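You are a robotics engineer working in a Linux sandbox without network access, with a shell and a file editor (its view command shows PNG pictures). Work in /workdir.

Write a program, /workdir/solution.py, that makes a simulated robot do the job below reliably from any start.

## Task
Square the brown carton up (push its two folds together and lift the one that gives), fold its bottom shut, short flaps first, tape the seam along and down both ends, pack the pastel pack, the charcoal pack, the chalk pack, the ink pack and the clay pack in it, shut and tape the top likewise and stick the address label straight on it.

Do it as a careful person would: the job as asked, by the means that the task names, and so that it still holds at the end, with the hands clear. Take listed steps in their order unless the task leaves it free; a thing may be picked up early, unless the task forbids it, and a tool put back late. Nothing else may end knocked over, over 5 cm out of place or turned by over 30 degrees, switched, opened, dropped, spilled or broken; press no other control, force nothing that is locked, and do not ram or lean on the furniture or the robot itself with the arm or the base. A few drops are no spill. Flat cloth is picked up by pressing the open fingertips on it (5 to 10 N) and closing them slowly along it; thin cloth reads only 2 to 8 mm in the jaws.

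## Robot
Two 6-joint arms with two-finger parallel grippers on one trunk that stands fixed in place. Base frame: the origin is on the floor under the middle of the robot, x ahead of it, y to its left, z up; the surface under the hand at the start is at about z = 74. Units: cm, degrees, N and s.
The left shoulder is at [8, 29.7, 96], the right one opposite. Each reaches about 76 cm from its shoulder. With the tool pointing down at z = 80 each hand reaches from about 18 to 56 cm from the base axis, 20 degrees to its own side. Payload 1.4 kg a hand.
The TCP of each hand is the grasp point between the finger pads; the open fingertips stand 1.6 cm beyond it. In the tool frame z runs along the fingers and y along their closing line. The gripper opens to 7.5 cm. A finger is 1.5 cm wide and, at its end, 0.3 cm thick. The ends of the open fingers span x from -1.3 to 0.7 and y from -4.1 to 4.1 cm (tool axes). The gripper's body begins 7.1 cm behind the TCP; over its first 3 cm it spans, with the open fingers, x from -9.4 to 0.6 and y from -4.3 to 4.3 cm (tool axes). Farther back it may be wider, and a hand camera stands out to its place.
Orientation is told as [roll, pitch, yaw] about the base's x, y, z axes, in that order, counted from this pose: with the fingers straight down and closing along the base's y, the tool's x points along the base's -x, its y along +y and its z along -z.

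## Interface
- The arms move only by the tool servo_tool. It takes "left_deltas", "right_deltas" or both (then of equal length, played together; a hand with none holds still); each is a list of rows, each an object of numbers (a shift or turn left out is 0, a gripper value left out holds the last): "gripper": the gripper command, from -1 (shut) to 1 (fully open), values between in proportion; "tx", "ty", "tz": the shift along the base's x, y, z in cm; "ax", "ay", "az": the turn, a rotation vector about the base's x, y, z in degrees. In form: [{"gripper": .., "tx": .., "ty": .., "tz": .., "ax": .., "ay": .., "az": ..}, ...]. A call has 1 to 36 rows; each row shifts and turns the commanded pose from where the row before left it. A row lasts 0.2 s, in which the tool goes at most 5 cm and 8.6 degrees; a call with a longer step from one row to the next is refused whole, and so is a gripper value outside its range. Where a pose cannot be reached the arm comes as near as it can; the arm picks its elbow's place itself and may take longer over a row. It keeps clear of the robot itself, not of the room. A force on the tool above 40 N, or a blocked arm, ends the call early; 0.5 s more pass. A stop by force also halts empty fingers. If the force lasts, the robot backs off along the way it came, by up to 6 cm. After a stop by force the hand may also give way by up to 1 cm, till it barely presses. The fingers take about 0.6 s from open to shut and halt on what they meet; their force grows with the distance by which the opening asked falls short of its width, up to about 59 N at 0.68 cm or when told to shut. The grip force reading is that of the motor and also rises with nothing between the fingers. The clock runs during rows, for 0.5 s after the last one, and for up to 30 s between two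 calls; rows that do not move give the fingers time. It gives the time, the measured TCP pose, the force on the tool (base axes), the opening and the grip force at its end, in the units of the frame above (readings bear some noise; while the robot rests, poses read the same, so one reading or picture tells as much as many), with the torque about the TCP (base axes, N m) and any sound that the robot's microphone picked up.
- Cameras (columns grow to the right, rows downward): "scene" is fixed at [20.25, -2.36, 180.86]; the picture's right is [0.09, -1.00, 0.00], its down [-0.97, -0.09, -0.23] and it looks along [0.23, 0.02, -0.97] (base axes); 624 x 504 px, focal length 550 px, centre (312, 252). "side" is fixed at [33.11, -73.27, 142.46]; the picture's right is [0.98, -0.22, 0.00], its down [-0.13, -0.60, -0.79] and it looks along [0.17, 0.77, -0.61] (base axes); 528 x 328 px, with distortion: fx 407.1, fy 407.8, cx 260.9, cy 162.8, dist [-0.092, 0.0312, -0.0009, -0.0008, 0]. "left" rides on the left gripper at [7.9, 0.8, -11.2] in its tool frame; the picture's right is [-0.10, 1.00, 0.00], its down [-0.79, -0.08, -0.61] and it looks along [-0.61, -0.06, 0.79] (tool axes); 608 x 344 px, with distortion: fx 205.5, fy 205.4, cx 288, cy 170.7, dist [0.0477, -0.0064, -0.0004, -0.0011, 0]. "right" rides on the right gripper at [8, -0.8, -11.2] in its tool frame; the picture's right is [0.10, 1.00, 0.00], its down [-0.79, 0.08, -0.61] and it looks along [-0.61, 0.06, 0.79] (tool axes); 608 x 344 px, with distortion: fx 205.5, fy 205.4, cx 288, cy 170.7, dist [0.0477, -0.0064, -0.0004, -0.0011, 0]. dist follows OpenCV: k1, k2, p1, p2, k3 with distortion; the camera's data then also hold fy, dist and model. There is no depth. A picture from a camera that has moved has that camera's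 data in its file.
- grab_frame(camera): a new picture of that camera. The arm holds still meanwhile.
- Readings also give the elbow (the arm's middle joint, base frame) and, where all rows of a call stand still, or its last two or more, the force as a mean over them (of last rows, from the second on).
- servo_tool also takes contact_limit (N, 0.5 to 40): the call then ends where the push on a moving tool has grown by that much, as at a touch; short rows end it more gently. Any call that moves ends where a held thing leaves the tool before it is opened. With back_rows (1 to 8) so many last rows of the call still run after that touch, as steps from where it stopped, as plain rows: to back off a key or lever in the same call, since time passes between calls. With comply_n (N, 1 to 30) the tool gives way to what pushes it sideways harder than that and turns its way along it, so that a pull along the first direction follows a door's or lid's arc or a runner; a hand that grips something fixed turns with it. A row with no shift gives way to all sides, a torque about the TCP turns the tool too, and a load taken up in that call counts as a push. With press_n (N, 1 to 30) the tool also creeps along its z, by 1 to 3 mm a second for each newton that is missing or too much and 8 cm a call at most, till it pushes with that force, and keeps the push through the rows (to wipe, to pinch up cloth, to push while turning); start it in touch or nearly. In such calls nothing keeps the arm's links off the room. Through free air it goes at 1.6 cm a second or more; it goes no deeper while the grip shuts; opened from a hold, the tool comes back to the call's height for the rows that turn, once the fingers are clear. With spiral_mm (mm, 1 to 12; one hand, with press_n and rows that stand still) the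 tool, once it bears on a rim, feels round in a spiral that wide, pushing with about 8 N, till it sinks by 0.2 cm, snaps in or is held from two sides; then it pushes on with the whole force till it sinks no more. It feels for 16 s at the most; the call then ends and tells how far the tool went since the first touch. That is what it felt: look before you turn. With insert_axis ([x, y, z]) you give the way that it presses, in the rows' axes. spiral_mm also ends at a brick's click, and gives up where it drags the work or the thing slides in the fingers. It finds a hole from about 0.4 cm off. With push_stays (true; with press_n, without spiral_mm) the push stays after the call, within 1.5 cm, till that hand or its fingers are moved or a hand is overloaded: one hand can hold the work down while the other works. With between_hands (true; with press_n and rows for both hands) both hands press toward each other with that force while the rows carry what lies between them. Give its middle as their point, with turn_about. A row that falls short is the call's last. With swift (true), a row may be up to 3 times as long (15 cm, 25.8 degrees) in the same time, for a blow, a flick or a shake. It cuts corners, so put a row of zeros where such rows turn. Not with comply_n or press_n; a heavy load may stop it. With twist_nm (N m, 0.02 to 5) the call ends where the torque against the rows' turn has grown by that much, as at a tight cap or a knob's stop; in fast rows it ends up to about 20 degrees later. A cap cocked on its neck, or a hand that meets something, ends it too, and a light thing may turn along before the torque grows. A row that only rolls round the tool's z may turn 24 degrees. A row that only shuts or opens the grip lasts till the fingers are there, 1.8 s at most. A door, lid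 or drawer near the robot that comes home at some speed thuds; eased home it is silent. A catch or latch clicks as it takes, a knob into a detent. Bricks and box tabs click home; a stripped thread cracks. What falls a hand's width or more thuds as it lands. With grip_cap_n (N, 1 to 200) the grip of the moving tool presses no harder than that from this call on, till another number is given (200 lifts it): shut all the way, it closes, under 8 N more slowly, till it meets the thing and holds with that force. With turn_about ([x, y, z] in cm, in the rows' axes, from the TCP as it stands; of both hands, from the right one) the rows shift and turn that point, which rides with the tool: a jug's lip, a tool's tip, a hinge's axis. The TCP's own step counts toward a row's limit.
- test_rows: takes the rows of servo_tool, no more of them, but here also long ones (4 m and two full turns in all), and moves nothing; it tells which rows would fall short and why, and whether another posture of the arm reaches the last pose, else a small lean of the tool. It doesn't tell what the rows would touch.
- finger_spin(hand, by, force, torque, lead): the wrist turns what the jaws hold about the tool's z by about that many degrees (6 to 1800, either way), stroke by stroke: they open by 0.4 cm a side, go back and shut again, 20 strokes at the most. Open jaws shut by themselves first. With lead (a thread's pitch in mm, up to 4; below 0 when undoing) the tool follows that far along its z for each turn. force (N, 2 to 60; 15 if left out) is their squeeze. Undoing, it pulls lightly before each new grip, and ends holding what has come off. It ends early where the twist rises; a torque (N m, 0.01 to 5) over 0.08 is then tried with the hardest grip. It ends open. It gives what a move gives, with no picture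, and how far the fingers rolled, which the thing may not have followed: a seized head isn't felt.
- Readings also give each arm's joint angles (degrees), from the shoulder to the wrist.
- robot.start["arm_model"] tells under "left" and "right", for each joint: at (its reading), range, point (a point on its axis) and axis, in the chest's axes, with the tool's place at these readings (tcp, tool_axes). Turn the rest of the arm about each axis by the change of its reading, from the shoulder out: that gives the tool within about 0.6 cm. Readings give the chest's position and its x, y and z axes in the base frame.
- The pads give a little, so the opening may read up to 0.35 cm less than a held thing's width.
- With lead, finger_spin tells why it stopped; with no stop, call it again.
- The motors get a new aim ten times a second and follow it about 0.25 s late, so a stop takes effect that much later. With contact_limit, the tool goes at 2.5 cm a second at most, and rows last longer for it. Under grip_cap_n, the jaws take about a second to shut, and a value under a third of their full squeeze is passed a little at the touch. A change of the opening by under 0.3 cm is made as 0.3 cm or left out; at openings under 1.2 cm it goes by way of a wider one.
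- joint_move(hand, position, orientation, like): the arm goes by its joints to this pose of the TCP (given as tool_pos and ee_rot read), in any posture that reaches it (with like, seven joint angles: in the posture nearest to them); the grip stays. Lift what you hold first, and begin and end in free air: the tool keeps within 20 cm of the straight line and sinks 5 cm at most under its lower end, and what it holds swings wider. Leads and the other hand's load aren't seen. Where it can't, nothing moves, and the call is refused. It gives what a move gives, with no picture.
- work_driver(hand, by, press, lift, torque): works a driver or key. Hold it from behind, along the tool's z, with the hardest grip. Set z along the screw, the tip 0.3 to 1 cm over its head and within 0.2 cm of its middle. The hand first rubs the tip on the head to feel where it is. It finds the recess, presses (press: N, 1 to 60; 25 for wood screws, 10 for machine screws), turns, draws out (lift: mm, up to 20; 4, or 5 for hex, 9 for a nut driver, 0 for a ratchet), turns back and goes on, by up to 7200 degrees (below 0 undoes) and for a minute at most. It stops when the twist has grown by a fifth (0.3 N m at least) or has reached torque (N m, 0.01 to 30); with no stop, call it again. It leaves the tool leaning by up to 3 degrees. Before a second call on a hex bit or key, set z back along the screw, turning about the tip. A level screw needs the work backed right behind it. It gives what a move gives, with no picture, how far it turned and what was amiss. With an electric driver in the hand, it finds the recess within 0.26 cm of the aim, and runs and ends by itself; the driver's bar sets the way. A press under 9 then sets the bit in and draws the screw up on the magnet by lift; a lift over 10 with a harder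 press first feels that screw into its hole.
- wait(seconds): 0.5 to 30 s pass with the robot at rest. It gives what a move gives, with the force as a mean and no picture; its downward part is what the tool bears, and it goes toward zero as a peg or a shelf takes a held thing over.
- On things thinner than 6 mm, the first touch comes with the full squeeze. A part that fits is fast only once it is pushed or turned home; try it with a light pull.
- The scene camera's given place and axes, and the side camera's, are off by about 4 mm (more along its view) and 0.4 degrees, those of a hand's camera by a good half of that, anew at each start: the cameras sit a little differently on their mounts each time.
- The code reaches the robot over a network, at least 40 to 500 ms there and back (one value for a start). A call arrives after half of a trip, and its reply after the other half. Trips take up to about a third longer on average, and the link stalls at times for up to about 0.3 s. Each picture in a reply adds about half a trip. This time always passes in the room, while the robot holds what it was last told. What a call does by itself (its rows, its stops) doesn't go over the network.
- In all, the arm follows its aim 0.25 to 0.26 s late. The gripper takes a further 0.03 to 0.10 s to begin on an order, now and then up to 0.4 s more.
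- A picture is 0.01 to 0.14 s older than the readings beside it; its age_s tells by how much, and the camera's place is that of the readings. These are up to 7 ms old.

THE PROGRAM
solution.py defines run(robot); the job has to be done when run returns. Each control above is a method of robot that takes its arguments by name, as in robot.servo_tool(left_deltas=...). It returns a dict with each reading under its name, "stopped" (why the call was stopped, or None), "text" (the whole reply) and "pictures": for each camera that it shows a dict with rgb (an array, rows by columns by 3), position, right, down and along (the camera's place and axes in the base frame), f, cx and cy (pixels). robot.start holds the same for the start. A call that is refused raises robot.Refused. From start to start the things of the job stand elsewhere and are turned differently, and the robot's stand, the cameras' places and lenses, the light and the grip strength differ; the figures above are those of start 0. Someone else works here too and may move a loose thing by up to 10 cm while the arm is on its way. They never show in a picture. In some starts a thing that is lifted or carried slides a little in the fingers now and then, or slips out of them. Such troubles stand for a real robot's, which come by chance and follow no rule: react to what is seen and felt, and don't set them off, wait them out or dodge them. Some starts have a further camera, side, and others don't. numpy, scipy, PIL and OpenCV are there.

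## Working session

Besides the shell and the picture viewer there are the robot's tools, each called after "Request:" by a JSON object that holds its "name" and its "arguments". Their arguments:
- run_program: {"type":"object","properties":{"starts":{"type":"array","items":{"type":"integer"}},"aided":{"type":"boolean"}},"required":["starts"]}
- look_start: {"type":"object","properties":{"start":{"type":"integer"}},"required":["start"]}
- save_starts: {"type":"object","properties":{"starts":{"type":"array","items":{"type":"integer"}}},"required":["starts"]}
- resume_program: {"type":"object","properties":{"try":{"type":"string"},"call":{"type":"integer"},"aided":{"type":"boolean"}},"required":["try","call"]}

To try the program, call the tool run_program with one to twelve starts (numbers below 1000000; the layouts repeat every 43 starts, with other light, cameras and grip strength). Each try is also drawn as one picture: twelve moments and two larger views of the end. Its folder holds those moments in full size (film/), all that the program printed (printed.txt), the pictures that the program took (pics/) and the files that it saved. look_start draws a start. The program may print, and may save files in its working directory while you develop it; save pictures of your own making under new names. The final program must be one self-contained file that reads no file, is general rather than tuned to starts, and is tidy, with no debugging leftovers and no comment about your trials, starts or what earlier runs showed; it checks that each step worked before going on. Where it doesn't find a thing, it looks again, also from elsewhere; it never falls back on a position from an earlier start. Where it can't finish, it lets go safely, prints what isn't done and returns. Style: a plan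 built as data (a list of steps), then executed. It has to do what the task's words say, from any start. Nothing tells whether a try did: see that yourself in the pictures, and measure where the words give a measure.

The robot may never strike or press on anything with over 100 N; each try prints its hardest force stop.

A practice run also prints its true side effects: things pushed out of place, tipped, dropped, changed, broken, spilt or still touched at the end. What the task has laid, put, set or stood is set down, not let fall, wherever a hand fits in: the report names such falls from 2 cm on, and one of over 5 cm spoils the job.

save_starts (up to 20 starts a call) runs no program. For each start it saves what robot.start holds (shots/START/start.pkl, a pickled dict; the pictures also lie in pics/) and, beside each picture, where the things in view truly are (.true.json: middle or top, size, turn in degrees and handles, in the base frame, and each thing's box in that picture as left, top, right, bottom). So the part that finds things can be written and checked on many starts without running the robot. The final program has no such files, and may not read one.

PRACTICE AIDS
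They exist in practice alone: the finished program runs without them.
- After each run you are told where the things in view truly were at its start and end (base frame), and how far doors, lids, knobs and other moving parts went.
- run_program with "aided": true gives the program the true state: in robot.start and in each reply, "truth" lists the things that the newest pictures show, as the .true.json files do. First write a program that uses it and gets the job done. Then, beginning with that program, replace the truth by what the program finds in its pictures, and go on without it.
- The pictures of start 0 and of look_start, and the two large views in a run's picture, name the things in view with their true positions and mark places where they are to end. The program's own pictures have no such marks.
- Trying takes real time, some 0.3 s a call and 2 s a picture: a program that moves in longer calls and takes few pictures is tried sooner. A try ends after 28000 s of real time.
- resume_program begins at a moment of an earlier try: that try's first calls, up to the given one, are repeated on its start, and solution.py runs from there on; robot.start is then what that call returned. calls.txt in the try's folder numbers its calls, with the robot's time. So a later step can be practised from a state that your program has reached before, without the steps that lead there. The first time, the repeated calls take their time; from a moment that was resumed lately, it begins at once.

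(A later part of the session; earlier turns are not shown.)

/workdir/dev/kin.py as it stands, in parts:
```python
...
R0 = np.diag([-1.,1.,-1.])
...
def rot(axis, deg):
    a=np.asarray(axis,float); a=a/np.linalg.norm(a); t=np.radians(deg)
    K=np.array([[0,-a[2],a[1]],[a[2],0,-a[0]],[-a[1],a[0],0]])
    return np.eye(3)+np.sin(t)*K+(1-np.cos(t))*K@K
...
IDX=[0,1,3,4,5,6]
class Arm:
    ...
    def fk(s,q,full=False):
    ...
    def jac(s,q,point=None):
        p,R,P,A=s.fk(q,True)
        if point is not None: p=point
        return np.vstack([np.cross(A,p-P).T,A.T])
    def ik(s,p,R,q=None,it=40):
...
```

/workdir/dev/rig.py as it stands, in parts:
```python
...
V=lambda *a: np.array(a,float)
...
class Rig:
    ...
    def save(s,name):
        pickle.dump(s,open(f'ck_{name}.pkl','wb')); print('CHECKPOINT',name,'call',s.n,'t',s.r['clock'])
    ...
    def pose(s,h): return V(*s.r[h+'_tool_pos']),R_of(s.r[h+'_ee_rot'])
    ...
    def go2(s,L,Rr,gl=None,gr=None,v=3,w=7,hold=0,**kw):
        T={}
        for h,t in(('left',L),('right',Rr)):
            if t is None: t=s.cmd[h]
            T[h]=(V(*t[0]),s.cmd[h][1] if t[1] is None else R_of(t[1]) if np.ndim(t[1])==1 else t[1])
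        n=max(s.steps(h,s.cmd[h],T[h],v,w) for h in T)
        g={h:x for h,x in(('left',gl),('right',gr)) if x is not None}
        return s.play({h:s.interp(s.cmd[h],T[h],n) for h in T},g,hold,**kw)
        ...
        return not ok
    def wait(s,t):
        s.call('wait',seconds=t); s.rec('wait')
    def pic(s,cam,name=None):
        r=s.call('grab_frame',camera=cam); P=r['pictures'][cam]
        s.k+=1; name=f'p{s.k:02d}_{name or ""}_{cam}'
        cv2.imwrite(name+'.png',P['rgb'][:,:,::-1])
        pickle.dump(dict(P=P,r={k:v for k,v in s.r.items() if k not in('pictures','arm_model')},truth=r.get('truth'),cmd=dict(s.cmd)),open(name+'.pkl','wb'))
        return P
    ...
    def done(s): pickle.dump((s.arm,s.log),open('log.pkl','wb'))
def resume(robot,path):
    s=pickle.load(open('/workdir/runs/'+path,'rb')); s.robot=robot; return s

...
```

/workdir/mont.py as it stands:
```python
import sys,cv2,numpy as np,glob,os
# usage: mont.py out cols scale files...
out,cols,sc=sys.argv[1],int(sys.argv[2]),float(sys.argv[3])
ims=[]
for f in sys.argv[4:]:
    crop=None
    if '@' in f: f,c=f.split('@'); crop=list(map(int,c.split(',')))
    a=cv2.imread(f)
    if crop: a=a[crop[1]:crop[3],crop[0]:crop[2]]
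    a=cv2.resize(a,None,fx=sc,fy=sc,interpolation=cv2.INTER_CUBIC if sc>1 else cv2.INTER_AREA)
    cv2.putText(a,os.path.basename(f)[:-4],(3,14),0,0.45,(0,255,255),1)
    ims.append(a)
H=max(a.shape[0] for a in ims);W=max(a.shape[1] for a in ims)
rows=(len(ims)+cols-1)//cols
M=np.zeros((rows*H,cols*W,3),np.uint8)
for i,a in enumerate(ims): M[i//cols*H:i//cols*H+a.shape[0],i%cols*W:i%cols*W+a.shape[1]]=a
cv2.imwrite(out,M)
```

View /workdir/v/a.png

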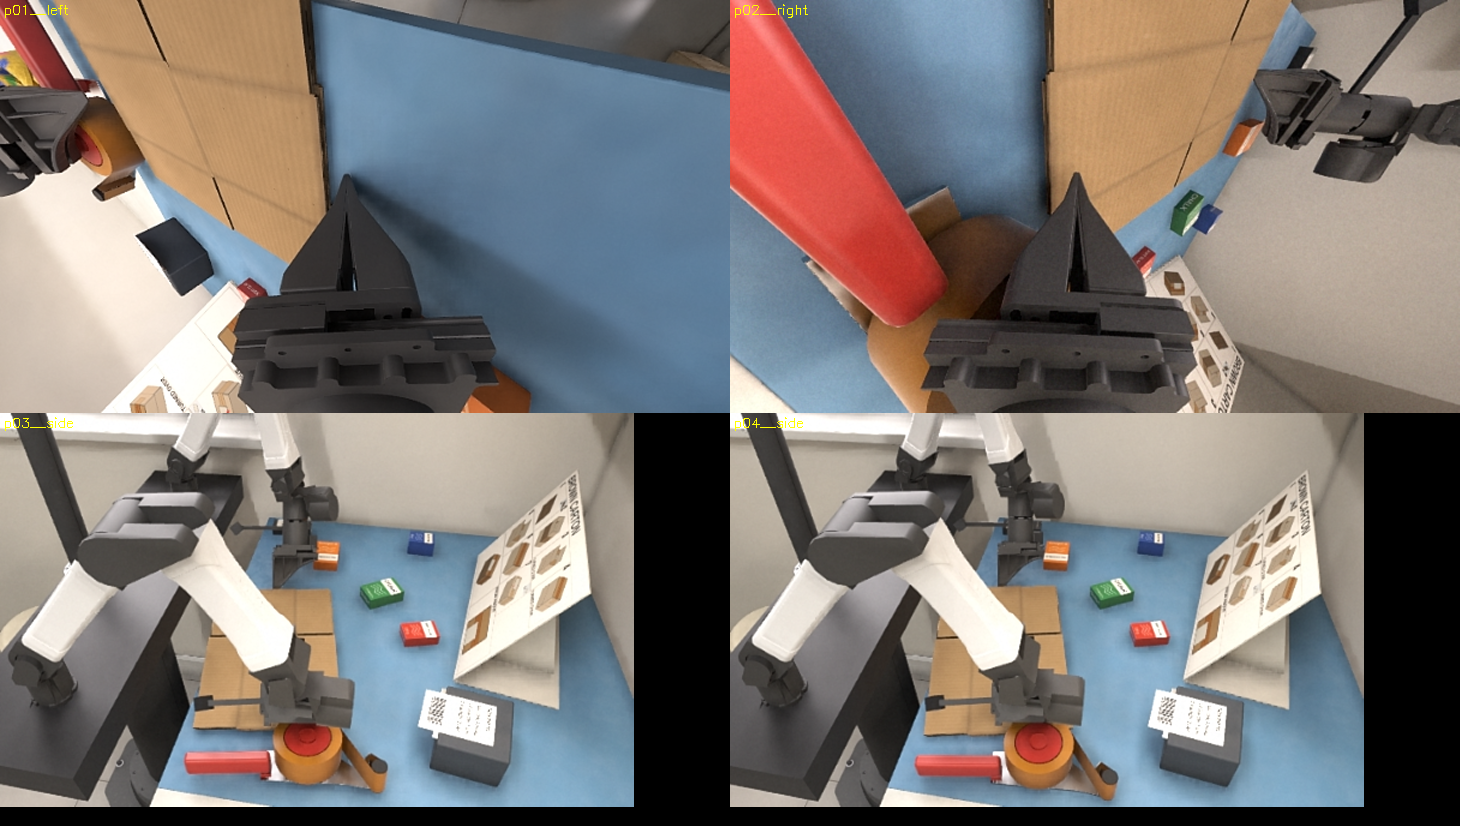

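```bash
cd /workdir; sed -i 's/    a=cv2.imread(f)/    f=sorted(glob.glob(f))[0]; a=cv2.imread(f)/' mont.py; d=runs/009_start39; python3 mont.py v/a.png 2 2.2 "$d/p01*.png@150,20,450,230" "$d/p02*.png@150,20,450,230" "$d/p04*.png@150,20,450,230" "$d/p03*.png@130,90,430,300"
```

```text
(no output)
```

View /workdir/v/a.png

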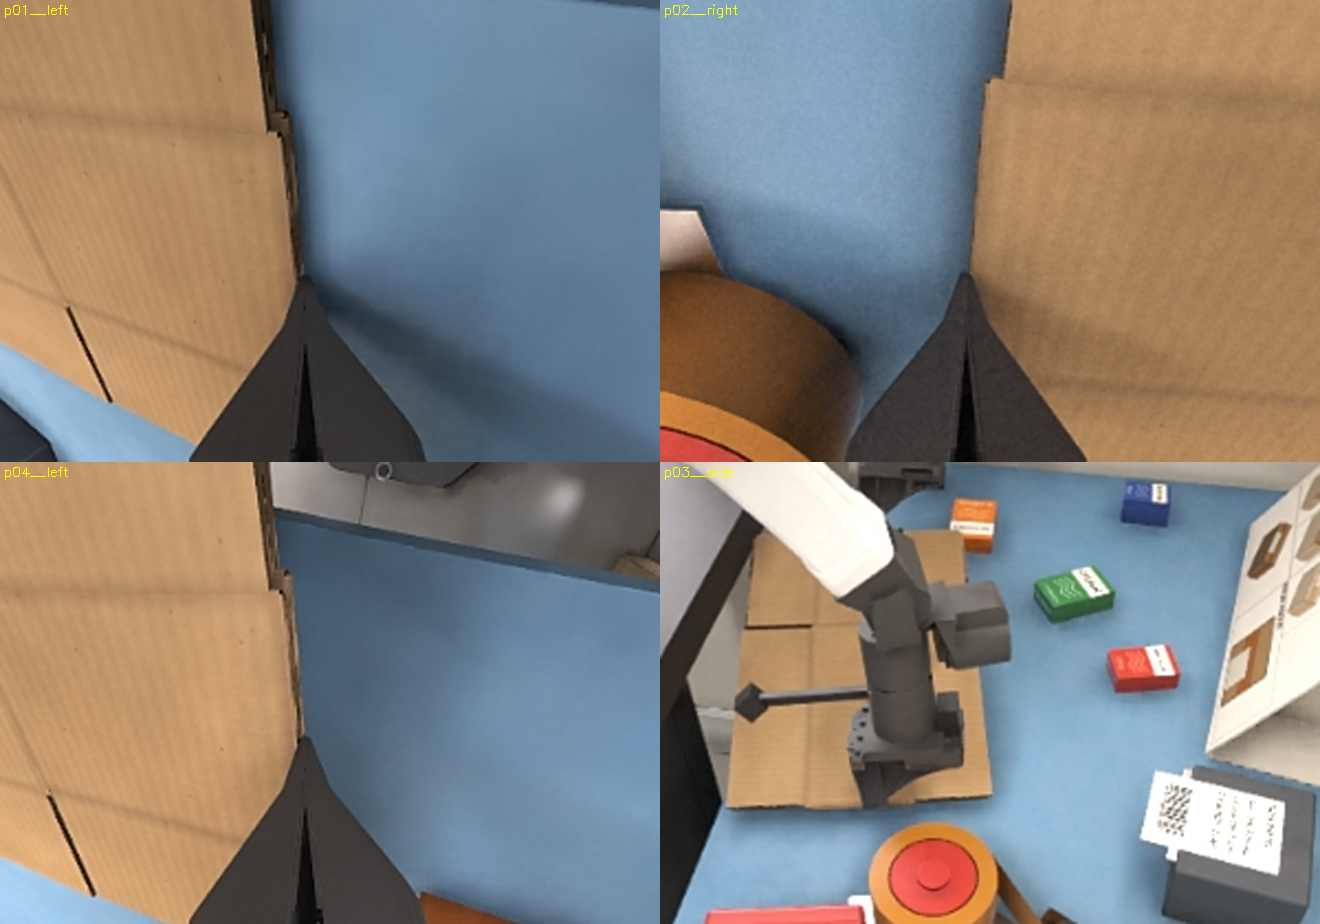

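```bash
cd /workdir; python3 - <<'E'
import sys; sys.path.insert(0,'/workdir/dev')
from rig import *
D=[];T=[]
for run in ('006_start47','007_start47','009_start39'):
    arm,log=pickle.load(open(f'runs/{run}/log.pkl','rb'))
    for L in log:
        r=L['r']
        if r['stopped'] or (run=='009_start39' and L['n']>2): continue
        for h in arm:
            q=np.array(r[h+'_joint angles'])[IDX]; qc,e=arm[h].ik(*L['cmd'][h],q)
            J=arm[h].jac(q); J[:3]/=100
            tau=J.T@np.r_[r[h+'_force'],r[h+'_moment']]
            D.append(np.radians(q-qc)); T.append(tau)
D=np.array(D);T=np.array(T)
for j in range(6):
    k=(D[:,j]@T[:,j])/(D[:,j]@D[:,j]); print(j,round(k,1),'resid deg',np.degrees(np.std(T[:,j]/k-D[:,j])).round(2),'range',np.degrees(np.abs(D[:,j]).max()).round(1))
E
```

```text
0 67.7 resid deg 0.3 range 4.9
1 34.2 resid deg 0.78 range 2.5
2 44.0 resid deg 0.44 range 1.7
3 16.8 resid deg 1.25 range 8.3
4 11.8 resid deg 0.85 range 14.7
5 4.7 resid deg 0.69 range 2.1
```

```bash
cd /workdir; python3 - <<'E'
import sys; sys.path.insert(0,'/workdir/dev')
from rig import *
for run,h in (('007_start47','right'),('009_start39','left')):
    arm,log=pickle.load(open(f'runs/{run}/log.pkl','rb'))
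    for L in log:
        r=L['r']
        q=np.array(r[h+'_joint angles'])[IDX]; qc,e=arm[h].ik(*L['cmd'][h],q)
        J=arm[h].jac(q); J[:3]/=100
        tau=J.T@np.r_[r[h+'_force'],r[h+'_moment']]
        print(L['n'],'dq',np.round(q-qc,1),'tau',tau,'M',r[h+'_moment'])
E
```

```text
1 dq [-0.3 -0.7 -0.6  0.6  0.  -0.9] tau [ 0.06 -0.16  0.15  0.22 -0.06 -0.06] M [0.03, 0.01, 0.02]
4 dq [-0.2 -0.9 -1.   1.7 -0.8 -0.7] tau [ 0.45 -1.43 -0.35  0.31 -0.26 -0.01] M [-0.18, -0.04, -0.06]
7 dq [-0.8 -0.8 -0.4  0.6  0.  -0.8] tau [-0.5  -0.14  0.19  0.22  0.18 -0.03] M [0.02, 0.04, 0.0]
10 dq [-2.  -1.3  0.2  1.   3.5 -0.8] tau [-2.32 -1.52  0.22  0.7   0.91 -0.08] M [0.05, -0.13, -0.01]
11 dq [-3.  -1.9  0.6  2.2  7.4 -0.6] tau [-3.67 -0.89  1.07  1.13  1.68 -0.15] M [0.05, -0.11, 0.06]
12 dq [-4.1 -2.3  0.9  3.8 11.  -0.6] tau [-4.93 -1.61  0.84  1.3   2.33 -0.08] M [0.01, -0.09, 0.04]
13 dq [-4.9 -2.5  1.3  5.4 14.7 -0.2] tau [-5.92 -1.88  1.21  1.74  2.85 -0.07] M [0.03, -0.12, 0.05]
1 dq [ 0.4 -0.6 -1.1  3.5  2.  -1.4] tau [ 0.1  -0.14 -0.15  0.04 -0.12  0.03] M [0.01, 0.06, -0.04]
2 dq [ 0.4 -1.  -0.7  1.3  0.7 -0.6] tau [ 0.18 -0.44 -0.38 -0.06 -0.21  0.06] M [0.05, 0.04, -0.03]
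3 dq [-0.1 -3.9 -0.6  4.4 -0.8 -0.6] tau [-0.01 -0.36  0.08  0.11 -0.14 -0.02] M [0.02, -0.07, -0.01]
4 dq [ 0.  -0.1  0.  -0.1 -0.   0.1] tau [-0.34 -0.32  0.16  0.15  0.01 -0.05] M [0.0, -0.06, 0.0]
5 dq [ 0.  -0.1  0.  -0.1 -0.   0.1] tau [-0.15 -0.17  0.09  0.1  -0.02 -0.02] M [0.0, 0.0, -0.02]
6 dq [ 0.  -0.1  0.  -0.1 -0.   0.1] tau [-0.31 -0.27  0.07  0.08  0.01 -0.07] M [-0.03, -0.06, -0.02]
9 dq [-2.1 -0.8  0.6  1.7  0.5 -1.6] tau [-2.41 -1.67  0.09  0.45  0.5  -0.32] M [0.08, -0.13, -0.08]
10 dq [-1.8  0.8  1.1  0.6  3.8 -2.4] tau [-1.9  -0.07  0.7   0.4   0.97 -0.45] M [0.06, -0.11, -0.12]
11 dq [-1.7  1.8  1.9  3.5  6.4 -2.5] tau [-1.97  1.33  1.89  0.74  1.56 -0.48] M [0.08, -0.05, -0.02]
12 dq [-2.   1.9  2.3  4.9  7.5 -2.8] tau [-1.99  1.62  2.78  1.23  1.66 -0.54] M [0.08, -0.02, -0.03]
13 dq [-2.2  2.   2.5  5.9  8.1 -3.2] tau [-2.56  1.38  2.39  1.04  1.96 -0.55] M [0.11, -0.03, 0.02]
14 dq [-2.3  1.6  2.7  7.   8.6 -3.2] tau [-2.38  1.2   2.64  1.32  1.78 -0.56] M [0.08, -0.03, 0.0]
```

```bash
cd /workdir; python3 - <<'E'
s=open('dev/rig.py').read()
s=s.replace("""    def wait(s,t):""","""    def push(s,h,p,R,F,at=None,M=(0,0,0)):
        a=s.arm[h]; q,e=a.ik(V(*p),R,s.q(h))
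        J=a.jac(q,V(*p)+R[:,2]*1.4 if at is None else at); J[:3]/=100
        return a.fk(q+np.degrees(J.T@np.r_[F,M]/V(80,80,80,10,10,10)))
    def wait(s,t):""")
open('dev/rig.py','w').write(s)
E
cat > solution.py <<'E'
import sys; sys.path.insert(0,'/workdir/dev')
from rig import *
def run(robot):
    g=resume(robot,'009_start39/ck_touch.pkl')
    c=V(33.1,3.2,74); psi=-80; Rc=rot(Z,psi+90); u=Rc@-Y
    def w(): print('     walls',[(k[13:],t['centre'],t['now']) for k,t in g.truth.items() if k.endswith('left wall') or k.endswith('right wall')],g.r['left_ee_rot'],g.r['right_ee_rot'])
    RL=Rc@rot(X,-30)@R0; RR=Rc@rot(X,15)@R0
    pl=g.pose('left')[0]; pr=g.pose('right')[0]-Z*0.4
    try:
        for F in (6,12,17,22,27,31):
            g.go2(g.push('left',pl,RL,u*F),g.push('right',pr,RR,-u*F),v=0.7,w=2,hold=1); w()
        g.pic('left'); g.pic('right')
        for z in (2,4):
            g.go2(g.push('left',pl+Z*z,RL,u*F),g.push('right',pr,RR,-u*F),v=0.7,w=2,hold=1); w()
        g.pic('side'); g.pic('left')
    finally: g.done()
E
```

```text
(no output)
```

Request:
{"name": "resume_program", "arguments": {"try": "009_start39", "call": 8, "aided": true}}

```text
start 39: the program ran to its end; ended at 34 s after 12 calls; force stops 0; side effects: parcel left is still touched; parcel back is still touched; picture: runs/010_start39/film.png
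truly, at the start (base frame, cm): brown carton middle [33.1, 3.2, 74.2], turned -80.0 degrees; pastel pack middle [41.2, 26.0, 75.2], turned -178.0 degrees; brown carton inside top [28.7, 2.5, 81.8], turned -80.0 degrees; charcoal pack middle [30.7, 37.0, 75.1], turned 94.0 degrees; chalk pack middle [55.1, 13.8, 75.4], turned -60.0 degrees; ink pack middle [63.8, 33.4, 76.0], turned -92.0 degrees; clay pack middle [63.3, 2.5, 75.2], turned -75.0 degrees; address label middle [68.5, -21.7, 81.5], turned -100.0 degrees; brown carton front bottom flap middle [24.3, 1.8, 74.2], turned to 0.0 degrees (shut 90.0, open 0.0); brown carton left bottom flap middle [24.1, 5.3, 74.8], turned to 0.0 degrees (shut 90.0, open 0.0); brown carton back bottom flap middle [26.8, -13.0, 75.1], turned to 0.0 degrees (shut 90.0, open 0.0); brown carton left wall middle [32.5, 6.7, 74.8], turned to 2.0 degrees (shut 90.0, open 0.0); brown carton back wall middle [35.6, -11.5, 75.1], turned to 178.0 degrees (shut 90.0, open 0.0); brown carton right bottom flap middle [27.8, -16.4, 74.4], turned to -0.0 degrees (shut 90.0, open 0.0); brown carton right wall middle [36.2, -15.0, 74.4], turned to 2.0 degrees (shut 90.0, open 0.0); brown carton front top flap middle [41.8, 4.7, 74.2], turned to 0.0 degrees (shut 90.0, open 0.0)
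truly, at the end (base frame, cm): brown carton middle [32.1, 4.8, 75.9], turned -82.0 degrees; pastel pack middle [41.2, 26.0, 75.2], turned -178.0 degrees; brown carton inside top [27.9, 3.3, 83.6], turned -82.0 degrees; charcoal pack middle [30.7, 37.0, 75.1], turned 94.0 degrees; chalk pack middle [55.1, 13.8, 75.4], turned -60.0 degrees; ink pack middle [63.8, 33.4, 76.0], turned -92.0 degrees; clay pack middle [63.3, 2.5, 75.2], turned -75.0 degrees; address label middle [68.5, -21.7, 81.5], turned -100.0 degrees; brown carton right wall middle [34.6, -13.5, 74.6], turned to 5.8 degrees (shut 90.0, open 0.0); brown carton left wall middle [31.6, 8.1, 77.4], turned to 5.8 degrees (shut 90.0, open 0.0); brown carton back wall middle [34.2, -10.1, 76.1], turned to 174.2 degrees (shut 90.0, open 0.0); red tape gun middle [41.9, -31.0, 76.9], turned 12.0 degrees; brown carton left top flap middle [40.0, 9.3, 77.3], turned to -0.1 degrees (shut 90.0, open 0.0); brown carton left bottom flap middle [23.2, 7.0, 77.6], turned to 0.0 degrees (shut 90.0, open 0.0); brown carton right bottom flap middle [26.2, -14.7, 74.7], turned to 0.0 degrees (shut 90.0, open 0.0); brown carton back top flap middle [43.0, -8.9, 76.0], turned to -0.3 degrees (shut 90.0, open 0.0)
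truly, parts that move: brown carton front bottom flap turns from 90 (shut) to 0 (open) degrees: 0 at the start, 0 to 0 on the way, 0 at the end; brown carton left bottom flap turns from 90 (shut) to 0 (open) degrees: 0 at the start, 0 to 0 on the way, 0 at the end; brown carton back bottom flap turns from 90 (shut) to 0 (open) degrees: 0 at the start, 0 to 0 on the way, 0 at the end; brown carton left wall turns from 90 (shut) to 0 (open) degrees: 2 at the start, 2 to 6.7 on the way, 5.8 at the end; brown carton back wall turns from 90 (shut) to 0 (open) degrees: 178 at the start, 173.3 to 178 on the way, 174.2 at the end; brown carton right bottom flap turns from 90 (shut) to 0 (open) degrees: -0 at the start, -0 to -0 on the way, 0 at the end; brown carton right wall turns from 90 (shut) to 0 (open) degrees: 2 at the start, 2 to 6.7 on the way, 5.8 at the end; brown carton front top flap turns from 90 (shut) to 0 (open) degrees: 0 at the start, 0 to 0 on the way, 0 at the end
1.3  2.   6.1 10.6 -3.7] F[-1.7, 16.7, 0.3] w0.0   
[11]  r t18.6 p[ 37.7 -21.   76.6] e[ 2.  -6.7 -1.5] dq[-3.4 -1.4  0.3 -0.1 18.1 -3.9] F[0.5, -14.8, 0.5] w0.0   
     walls [('left wall', [32.2, 8.2, 74.9], 2.0), ('right wall', [35.8, -13.6, 74.4], 2.0)] [-32.8, 0.1, 9.7] [13.9, -0.2, 10.3]
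[12]  l t20.2 p[31.2 15.7 76. ] e[-2.4  5.7 -4.7] dq[-3.6  1.5  2.5  8.1 14.3 -4.7] F[-4.2, 20.6, -2.4] w0.0   
[12]  r t20.2 p[ 37.7 -20.9  76.7] e[ 2.6 -8.5 -2.3] dq[-4.6 -1.5  0.2 -0.1 22.8 -5.1] F[2.4, -19.6, 0.1] w0.0   
     walls [('left wall', [32.2, 8.2, 74.9], 2.0), ('right wall', [35.8, -13.6, 74.4], 2.0)] [-33.0, 0.1, 9.6] [14.2, -0.1, 10.4]
[13]  l t21.8 p[31.2 15.6 76. ] e[-2.6  6.8 -6. ] dq[-4.3  1.8  3.1 10.1 18.1 -5.6] F[-3.6, 24.9, -0.8] w0.0   
[13]  r t21.8 p[ 37.6 -20.8  76.7] e[  3.3 -10.1  -3.3] dq[-5.6 -1.5  0.2 -0.2 27.6 -6.3] F[2.8, -24.4, 1.2] w0.0   
     walls [('left wall', [32.2, 8.1, 74.9], 2.0), ('right wall', [35.8, -13.6, 74.4], 2.0)] [-33.2, 0.0, 9.6] [14.4, 0.0, 10.5]
[14]  l t23.4 p[31.1 16.  75.8] e[-2.8  8.2 -7.3] dq[-5.4  2.1  3.4 12.5 21.9 -7.1] F[0.5, 3.7, 1.3] w0.0 stopped in row 4 (right hand): the arm was blocked; the commanded pose  
[14]  r t23.4 p[ 37.8 -21.2  76.6] e[  4.1 -11.8  -4.3] dq[-6.9 -1.5  0.2 -0.7 32.6 -7.5] F[0.4, -2.6, -0.3] w0.0 stopped in row 4 (right hand): the arm was blocked; the commanded pose  
     walls [('left wall', [32.2, 8.1, 74.9], 2.1), ('right wall', [35.8, -13.6, 74.4], 2.1)] [-32.3, 0.2, 9.7] [13.4, -0.4, 10.4]
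[17]  l t28.4 p[30.8 16.  77.2] e[-2.9  8.1 -8. ] dq[-5.2  3.3  3.8 11.2 21.9 -7.2] F[0.0, 2.0, -1.7] w0.0 stopped in row 20 (right hand): the arm was blocked; the commanded pos  
[17]  r t28.4 p[ 37.1 -21.2  76.4] e[  3.4 -11.8  -4.4] dq[-6.8 -0.9  0.1  0.7 32.2 -7.7] F[0.4, -2.6, -1.0] w0.0 stopped in row 20 (right hand): the arm was blocked; the commanded pos  
     walls [('left wall', [31.9, 8.1, 76.0], 4.4), ('right wall', [35.1, -13.6, 74.4], 4.4)] [-32.1, 0.5, 9.3] [13.8, 1.4, 10.6]
[18]  l t33.2 p[30.7 16.  79.1] e[-2.8  8.1 -8.1] dq[-5.1  2.9  4.1 11.  22.2 -7.6] F[-0.8, 2.4, -1.1] w0.0 stopped in row 20 (right hand): the arm was blocked (hand on something  
[18]  r t33.2 p[ 36.6 -21.2  76.5] e[  2.8 -11.8  -4.4] dq[-6.9 -0.7  0.1  1.9 31.6 -8.2] F[-0.3, -2.1, -0.7] w0.0 stopped in row 20 (right hand): the arm was blocked (hand on something  
     walls [('left wall', [31.6, 8.1, 77.5], 6.7), ('right wall', [34.6, -13.5, 74.5], 6.7)] [-31.9, 0.3, 9.1] [14.5, 2.7, 11.0]
```

```bash
cd /workdir
cat > solution.py <<'E'
import sys; sys.path.insert(0,'/workdir/dev')
from rig import *
def run(robot):
    g=resume(robot,'009_start39/ck_touch.pkl'); g.verbose=False
    c=V(33.1,3.2,74); psi=-80; Rc=rot(Z,psi+90); u=Rc@-Y
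    def w(t=''): 
        print(t,[(t['centre'],t['now']) for k,t in g.truth.items() if k.endswith('left wall') or k.endswith('right wall')],'L',g.r['left_tool_pos'],g.r['left_force'],'R',g.r['right_tool_pos'],g.r['right_force'],(g.r['stopped'] or '')[:50])
    RL=Rc@rot(X,-30)@R0; RR=Rc@rot(X,15)@R0
    pl=g.pose('left')[0]; pr=g.pose('right')[0]-Z*0.4
    def both(p,F,**k):
        d=pr-p; d/=np.linalg.norm(d)
        g.go2(g.push('left',p,RL,d*F),g.push('right',pr,RR,-d*F-Z*1),v=1,w=3,hold=1,**k)
    try:
        both(pl,8); w('level')
        for F in (8,10,12,14,16,18,20,22,24):
            both(pl+Z*4,F); w(F)
            if g.truth['brown carton left wall']['now']>4: break
        g.save('gave')
        piv=pl+u*22
        for a,F in ((15,15),(25,10),(35,7),(45,6),(60,5),(75,4),(90,4)):
            t=np.radians(a)
            both(piv-u*22*np.cos(t)+Z*22*np.sin(t),F); w(f'a{a}')
            if a in(25,60,90): g.pic('side')
    finally: g.done()
E
```

```text
(no output)
```

Request:
{"name": "resume_program", "arguments": {"try": "009_start39", "call": 8, "aided": true}}

```text
start 39: the program ran to its end; ended at 38 s after 20 calls; force stops 0; side effects: parcel is still touched; parcel left is still touched; parcel back is still touched; parcel back top is still touched; picture: runs/011_start39/film.png
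truly, at the start (base frame, cm): brown carton middle [33.1, 3.2, 74.2], turned -80.0 degrees; pastel pack middle [41.2, 26.0, 75.2], turned -178.0 degrees; brown carton inside top [28.7, 2.5, 81.8], turned -80.0 degrees; charcoal pack middle [30.7, 37.0, 75.1], turned 94.0 degrees; chalk pack middle [55.1, 13.8, 75.4], turned -60.0 degrees; ink pack middle [63.8, 33.4, 76.0], turned -92.0 degrees; clay pack middle [63.3, 2.5, 75.2], turned -75.0 degrees; address label middle [68.5, -21.7, 81.5], turned -100.0 degrees; brown carton front bottom flap middle [24.3, 1.8, 74.2], turned to 0.0 degrees (shut 90.0, open 0.0); brown carton left bottom flap middle [24.1, 5.3, 74.8], turned to 0.0 degrees (shut 90.0, open 0.0); brown carton back bottom flap middle [26.8, -13.0, 75.1], turned to 0.0 degrees (shut 90.0, open 0.0); brown carton left wall middle [32.5, 6.7, 74.8], turned to 2.0 degrees (shut 90.0, open 0.0); brown carton back wall middle [35.6, -11.5, 75.1], turned to 178.0 degrees (shut 90.0, open 0.0); brown carton right bottom flap middle [27.8, -16.4, 74.4], turned to -0.0 degrees (shut 90.0, open 0.0); brown carton right wall middle [36.2, -15.0, 74.4], turned to 2.0 degrees (shut 90.0, open 0.0); brown carton front top flap middle [41.8, 4.7, 74.2], turned to 0.0 degrees (shut 90.0, open 0.0)
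truly, at the end (base frame, cm): brown carton middle [34.5, -5.1, 85.2], turned -81.0 degrees; pastel pack middle [41.2, 26.0, 75.2], turned -178.0 degrees; charcoal pack middle [30.7, 37.0, 75.1], turned 94.0 degrees; chalk pack middle [55.1, 13.8, 75.4], turned -60.0 degrees; ink pack middle [63.8, 33.4, 76.0], turned -92.0 degrees; clay pack middle [63.3, 2.5, 75.2], turned -75.0 degrees; address label middle [68.5, -21.7, 81.5], turned -100.0 degrees; brown carton left wall middle [35.5, -11.3, 96.4], turned to 82.7 degrees (shut 90.0, open 0.0); brown carton back wall middle [36.9, -20.3, 85.3], turned to 97.3 degrees (shut 90.0, open 0.0); red tape gun middle [42.2, -31.7, 76.9], turned 11.0 degrees; brown carton left top flap middle [43.9, -10.0, 96.4], turned to 0.0 degrees (shut 90.0, open 0.0); brown carton left bottom flap middle [27.1, -12.7, 96.4], turned to -0.0 degrees (shut 90.0, open 0.0); brown carton back top flap middle [45.7, -18.9, 85.3], turned to 0.8 degrees (shut 90.0, open 0.0); brown carton back bottom flap middle [28.1, -21.7, 85.3], turned to -0.0 degrees (shut 90.0, open 0.0); brown carton front top flap middle [43.3, -3.7, 85.2], turned to -0.0 degrees (shut 90.0, open 0.0); brown carton front bottom flap middle [25.8, -6.5, 85.2], turned to 0.0 degrees (shut 90.0, open 0.0)
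truly, parts that move: brown carton front bottom flap turns from 90 (shut) to 0 (open) degrees: 0 at the start, 0 to 0 on the way, 0 at the end; brown carton left bottom flap turns from 90 (shut) to 0 (open) degrees: 0 at the start, 0 to 0 on the way, -0 at the end; brown carton back bottom flap turns from 90 (shut) to 0 (open) degrees: 0 at the start, 0 to 0 on the way, -0 at the end; brown carton left wall turns from 90 (shut) to 0 (open) degrees: 2 at the start, 2 to 82.7 on the way, 82.7 at the end; brown carton back wall turns from 90 (shut) to 0 (open) degrees: 178 at the start, 97.3 to 178 on the way, 97.3 at the end; brown carton right bottom flap turns from 90 (shut) to 0 (open) degrees: -0 at the start, -0 to 0.5 on the way, 0.5 at the end; brown carton right wall turns from 90 (shut) to 0 (open) degrees: 2 at the start, 2 to 2 on the way, 2 at the end; brown carton front top flap turns from 90 (shut) to 0 (open) degrees: 0 at the start, 0 to 0 on the way, -0 at the end
level [([32.2, 8.2, 74.9], 2.0), ([35.8, -13.6, 74.4], 2.0)] L [31.13, 15.98, 75.86] [-1.1, 8.0, 0.7] R [37.79, -21.17, 76.55] [1.3, -6.0, 1.6] 
8 [([31.7, 8.3, 77.4], 2.0), ([35.5, -13.3, 75.0], 2.0)] L [30.49, 16.17, 79.13] [-2.1, 6.5, -2.5] R [37.66, -20.88, 76.46] [-0.7, -5.1, -0.1] 
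10 [([31.6, 8.3, 77.5], 2.0), ([35.5, -13.3, 75.0], 2.0)] L [30.43, 16.11, 79.23] [-3.1, 8.5, -1.9] R [37.64, -20.83, 76.48] [-0.1, -8.7, 0.3] 
12 [([31.6, 8.3, 77.5], 2.0), ([35.5, -13.3, 75.0], 2.0)] L [30.45, 16.06, 79.26] [-2.7, 11.7, -2.0] R [37.62, -20.8, 76.47] [1.5, -9.4, -0.2] 
14 [([31.6, 8.3, 77.5], 2.0), ([35.5, -13.3, 75.0], 2.0)] L [30.48, 16.0, 79.28] [-2.3, 12.6, -1.1] R [37.6, -20.76, 76.48] [0.1, -11.9, -1.1] 
16 [([31.6, 8.3, 77.5], 2.0), ([35.5, -13.3, 75.0], 2.0)] L [30.5, 15.97, 79.3] [-2.8, 14.5, -1.4] R [37.56, -20.73, 76.49] [1.5, -13.6, -1.0] 
18 [([31.6, 8.3, 77.5], 2.0), ([35.5, -13.3, 75.0], 2.0)] L [30.51, 15.95, 79.32] [-3.6, 15.8, -0.3] R [37.51, -20.7, 76.5] [0.9, -15.4, -0.9] 
20 [([31.6, 8.3, 77.5], 2.0), ([35.5, -13.3, 75.0], 2.0)] L [30.52, 15.91, 79.34] [-4.1, 17.9, 0.5] R [37.47, -20.66, 76.55] [1.4, -17.7, -0.8] 
22 [([31.6, 8.3, 77.5], 2.0), ([35.5, -13.3, 75.0], 2.0)] L [30.54, 15.85, 79.36] [-4.5, 19.9, 0.1] R [37.39, -20.63, 76.53] [1.9, -18.4, -1.2] 
24 [([31.6, 8.3, 77.5], 2.0), ([35.4, -13.3, 75.0], 2.0)] L [30.55, 15.81, 79.39] [-5.1, 21.8, 0.6] R [37.38, -20.59, 76.54] [3.0, -22.0, -1.5] 
CHECKPOINT gave call 18 t 24.8
a15 [([31.5, 8.1, 78.4], 2.0), ([35.4, -13.3, 75.2], 2.0)] L [30.35, 15.77, 80.49] [-3.7, 14.1, -2.1] R [37.51, -20.77, 76.51] [0.7, -13.2, -1.1] 
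a25 [([31.7, 7.5, 80.9], 2.0), ([35.5, -13.6, 75.9], 2.0)] L [30.59, 15.08, 83.67] [-2.8, 11.8, 0.3] R [37.63, -21.09, 76.46] [0.7, -9.6, -2.3] 
a35 [([31.9, 6.3, 83.1], 2.0), ([35.7, -14.4, 76.3], 2.0)] L [30.85, 13.64, 86.69] [-2.4, 10.0, -0.8] R [37.77, -21.77, 76.33] [0.4, -8.9, -1.4] 
a45 [([32.1, 4.8, 85.0], 2.0), ([35.8, -15.3, 76.8], 2.0)] L [31.02, 11.84, 89.25] [-1.9, 10.5, -0.2] R [37.92, -22.57, 76.2] [0.8, -9.1, -3.3] 
a60 [([32.7, 2.2, 88.4], 2.0), ([36.3, -16.7, 77.5], 2.0)] L [31.57, 8.72, 93.56] [-4.6, 12.9, 4.2] R [38.32, -23.5, 76.02] [-0.1, -9.9, -2.0] 
a75 [([34.7, -6.8, 95.3], 71.0), ([36.3, -16.7, 77.5], 2.0)] L [33.39, 0.87, 97.05] [-3.5, 4.5, 2.2] R [38.1, -22.25, 76.22] [-0.6, -4.2, -1.4] 
a90 [([35.5, -11.3, 96.4], 82.6), ([36.3, -16.7, 77.5], 2.0)] L [34.22, -3.73, 98.36] [-3.6, 9.7, 5.8] R [38.03, -22.89, 76.37] [0.7, -11.3, 1.7]
```

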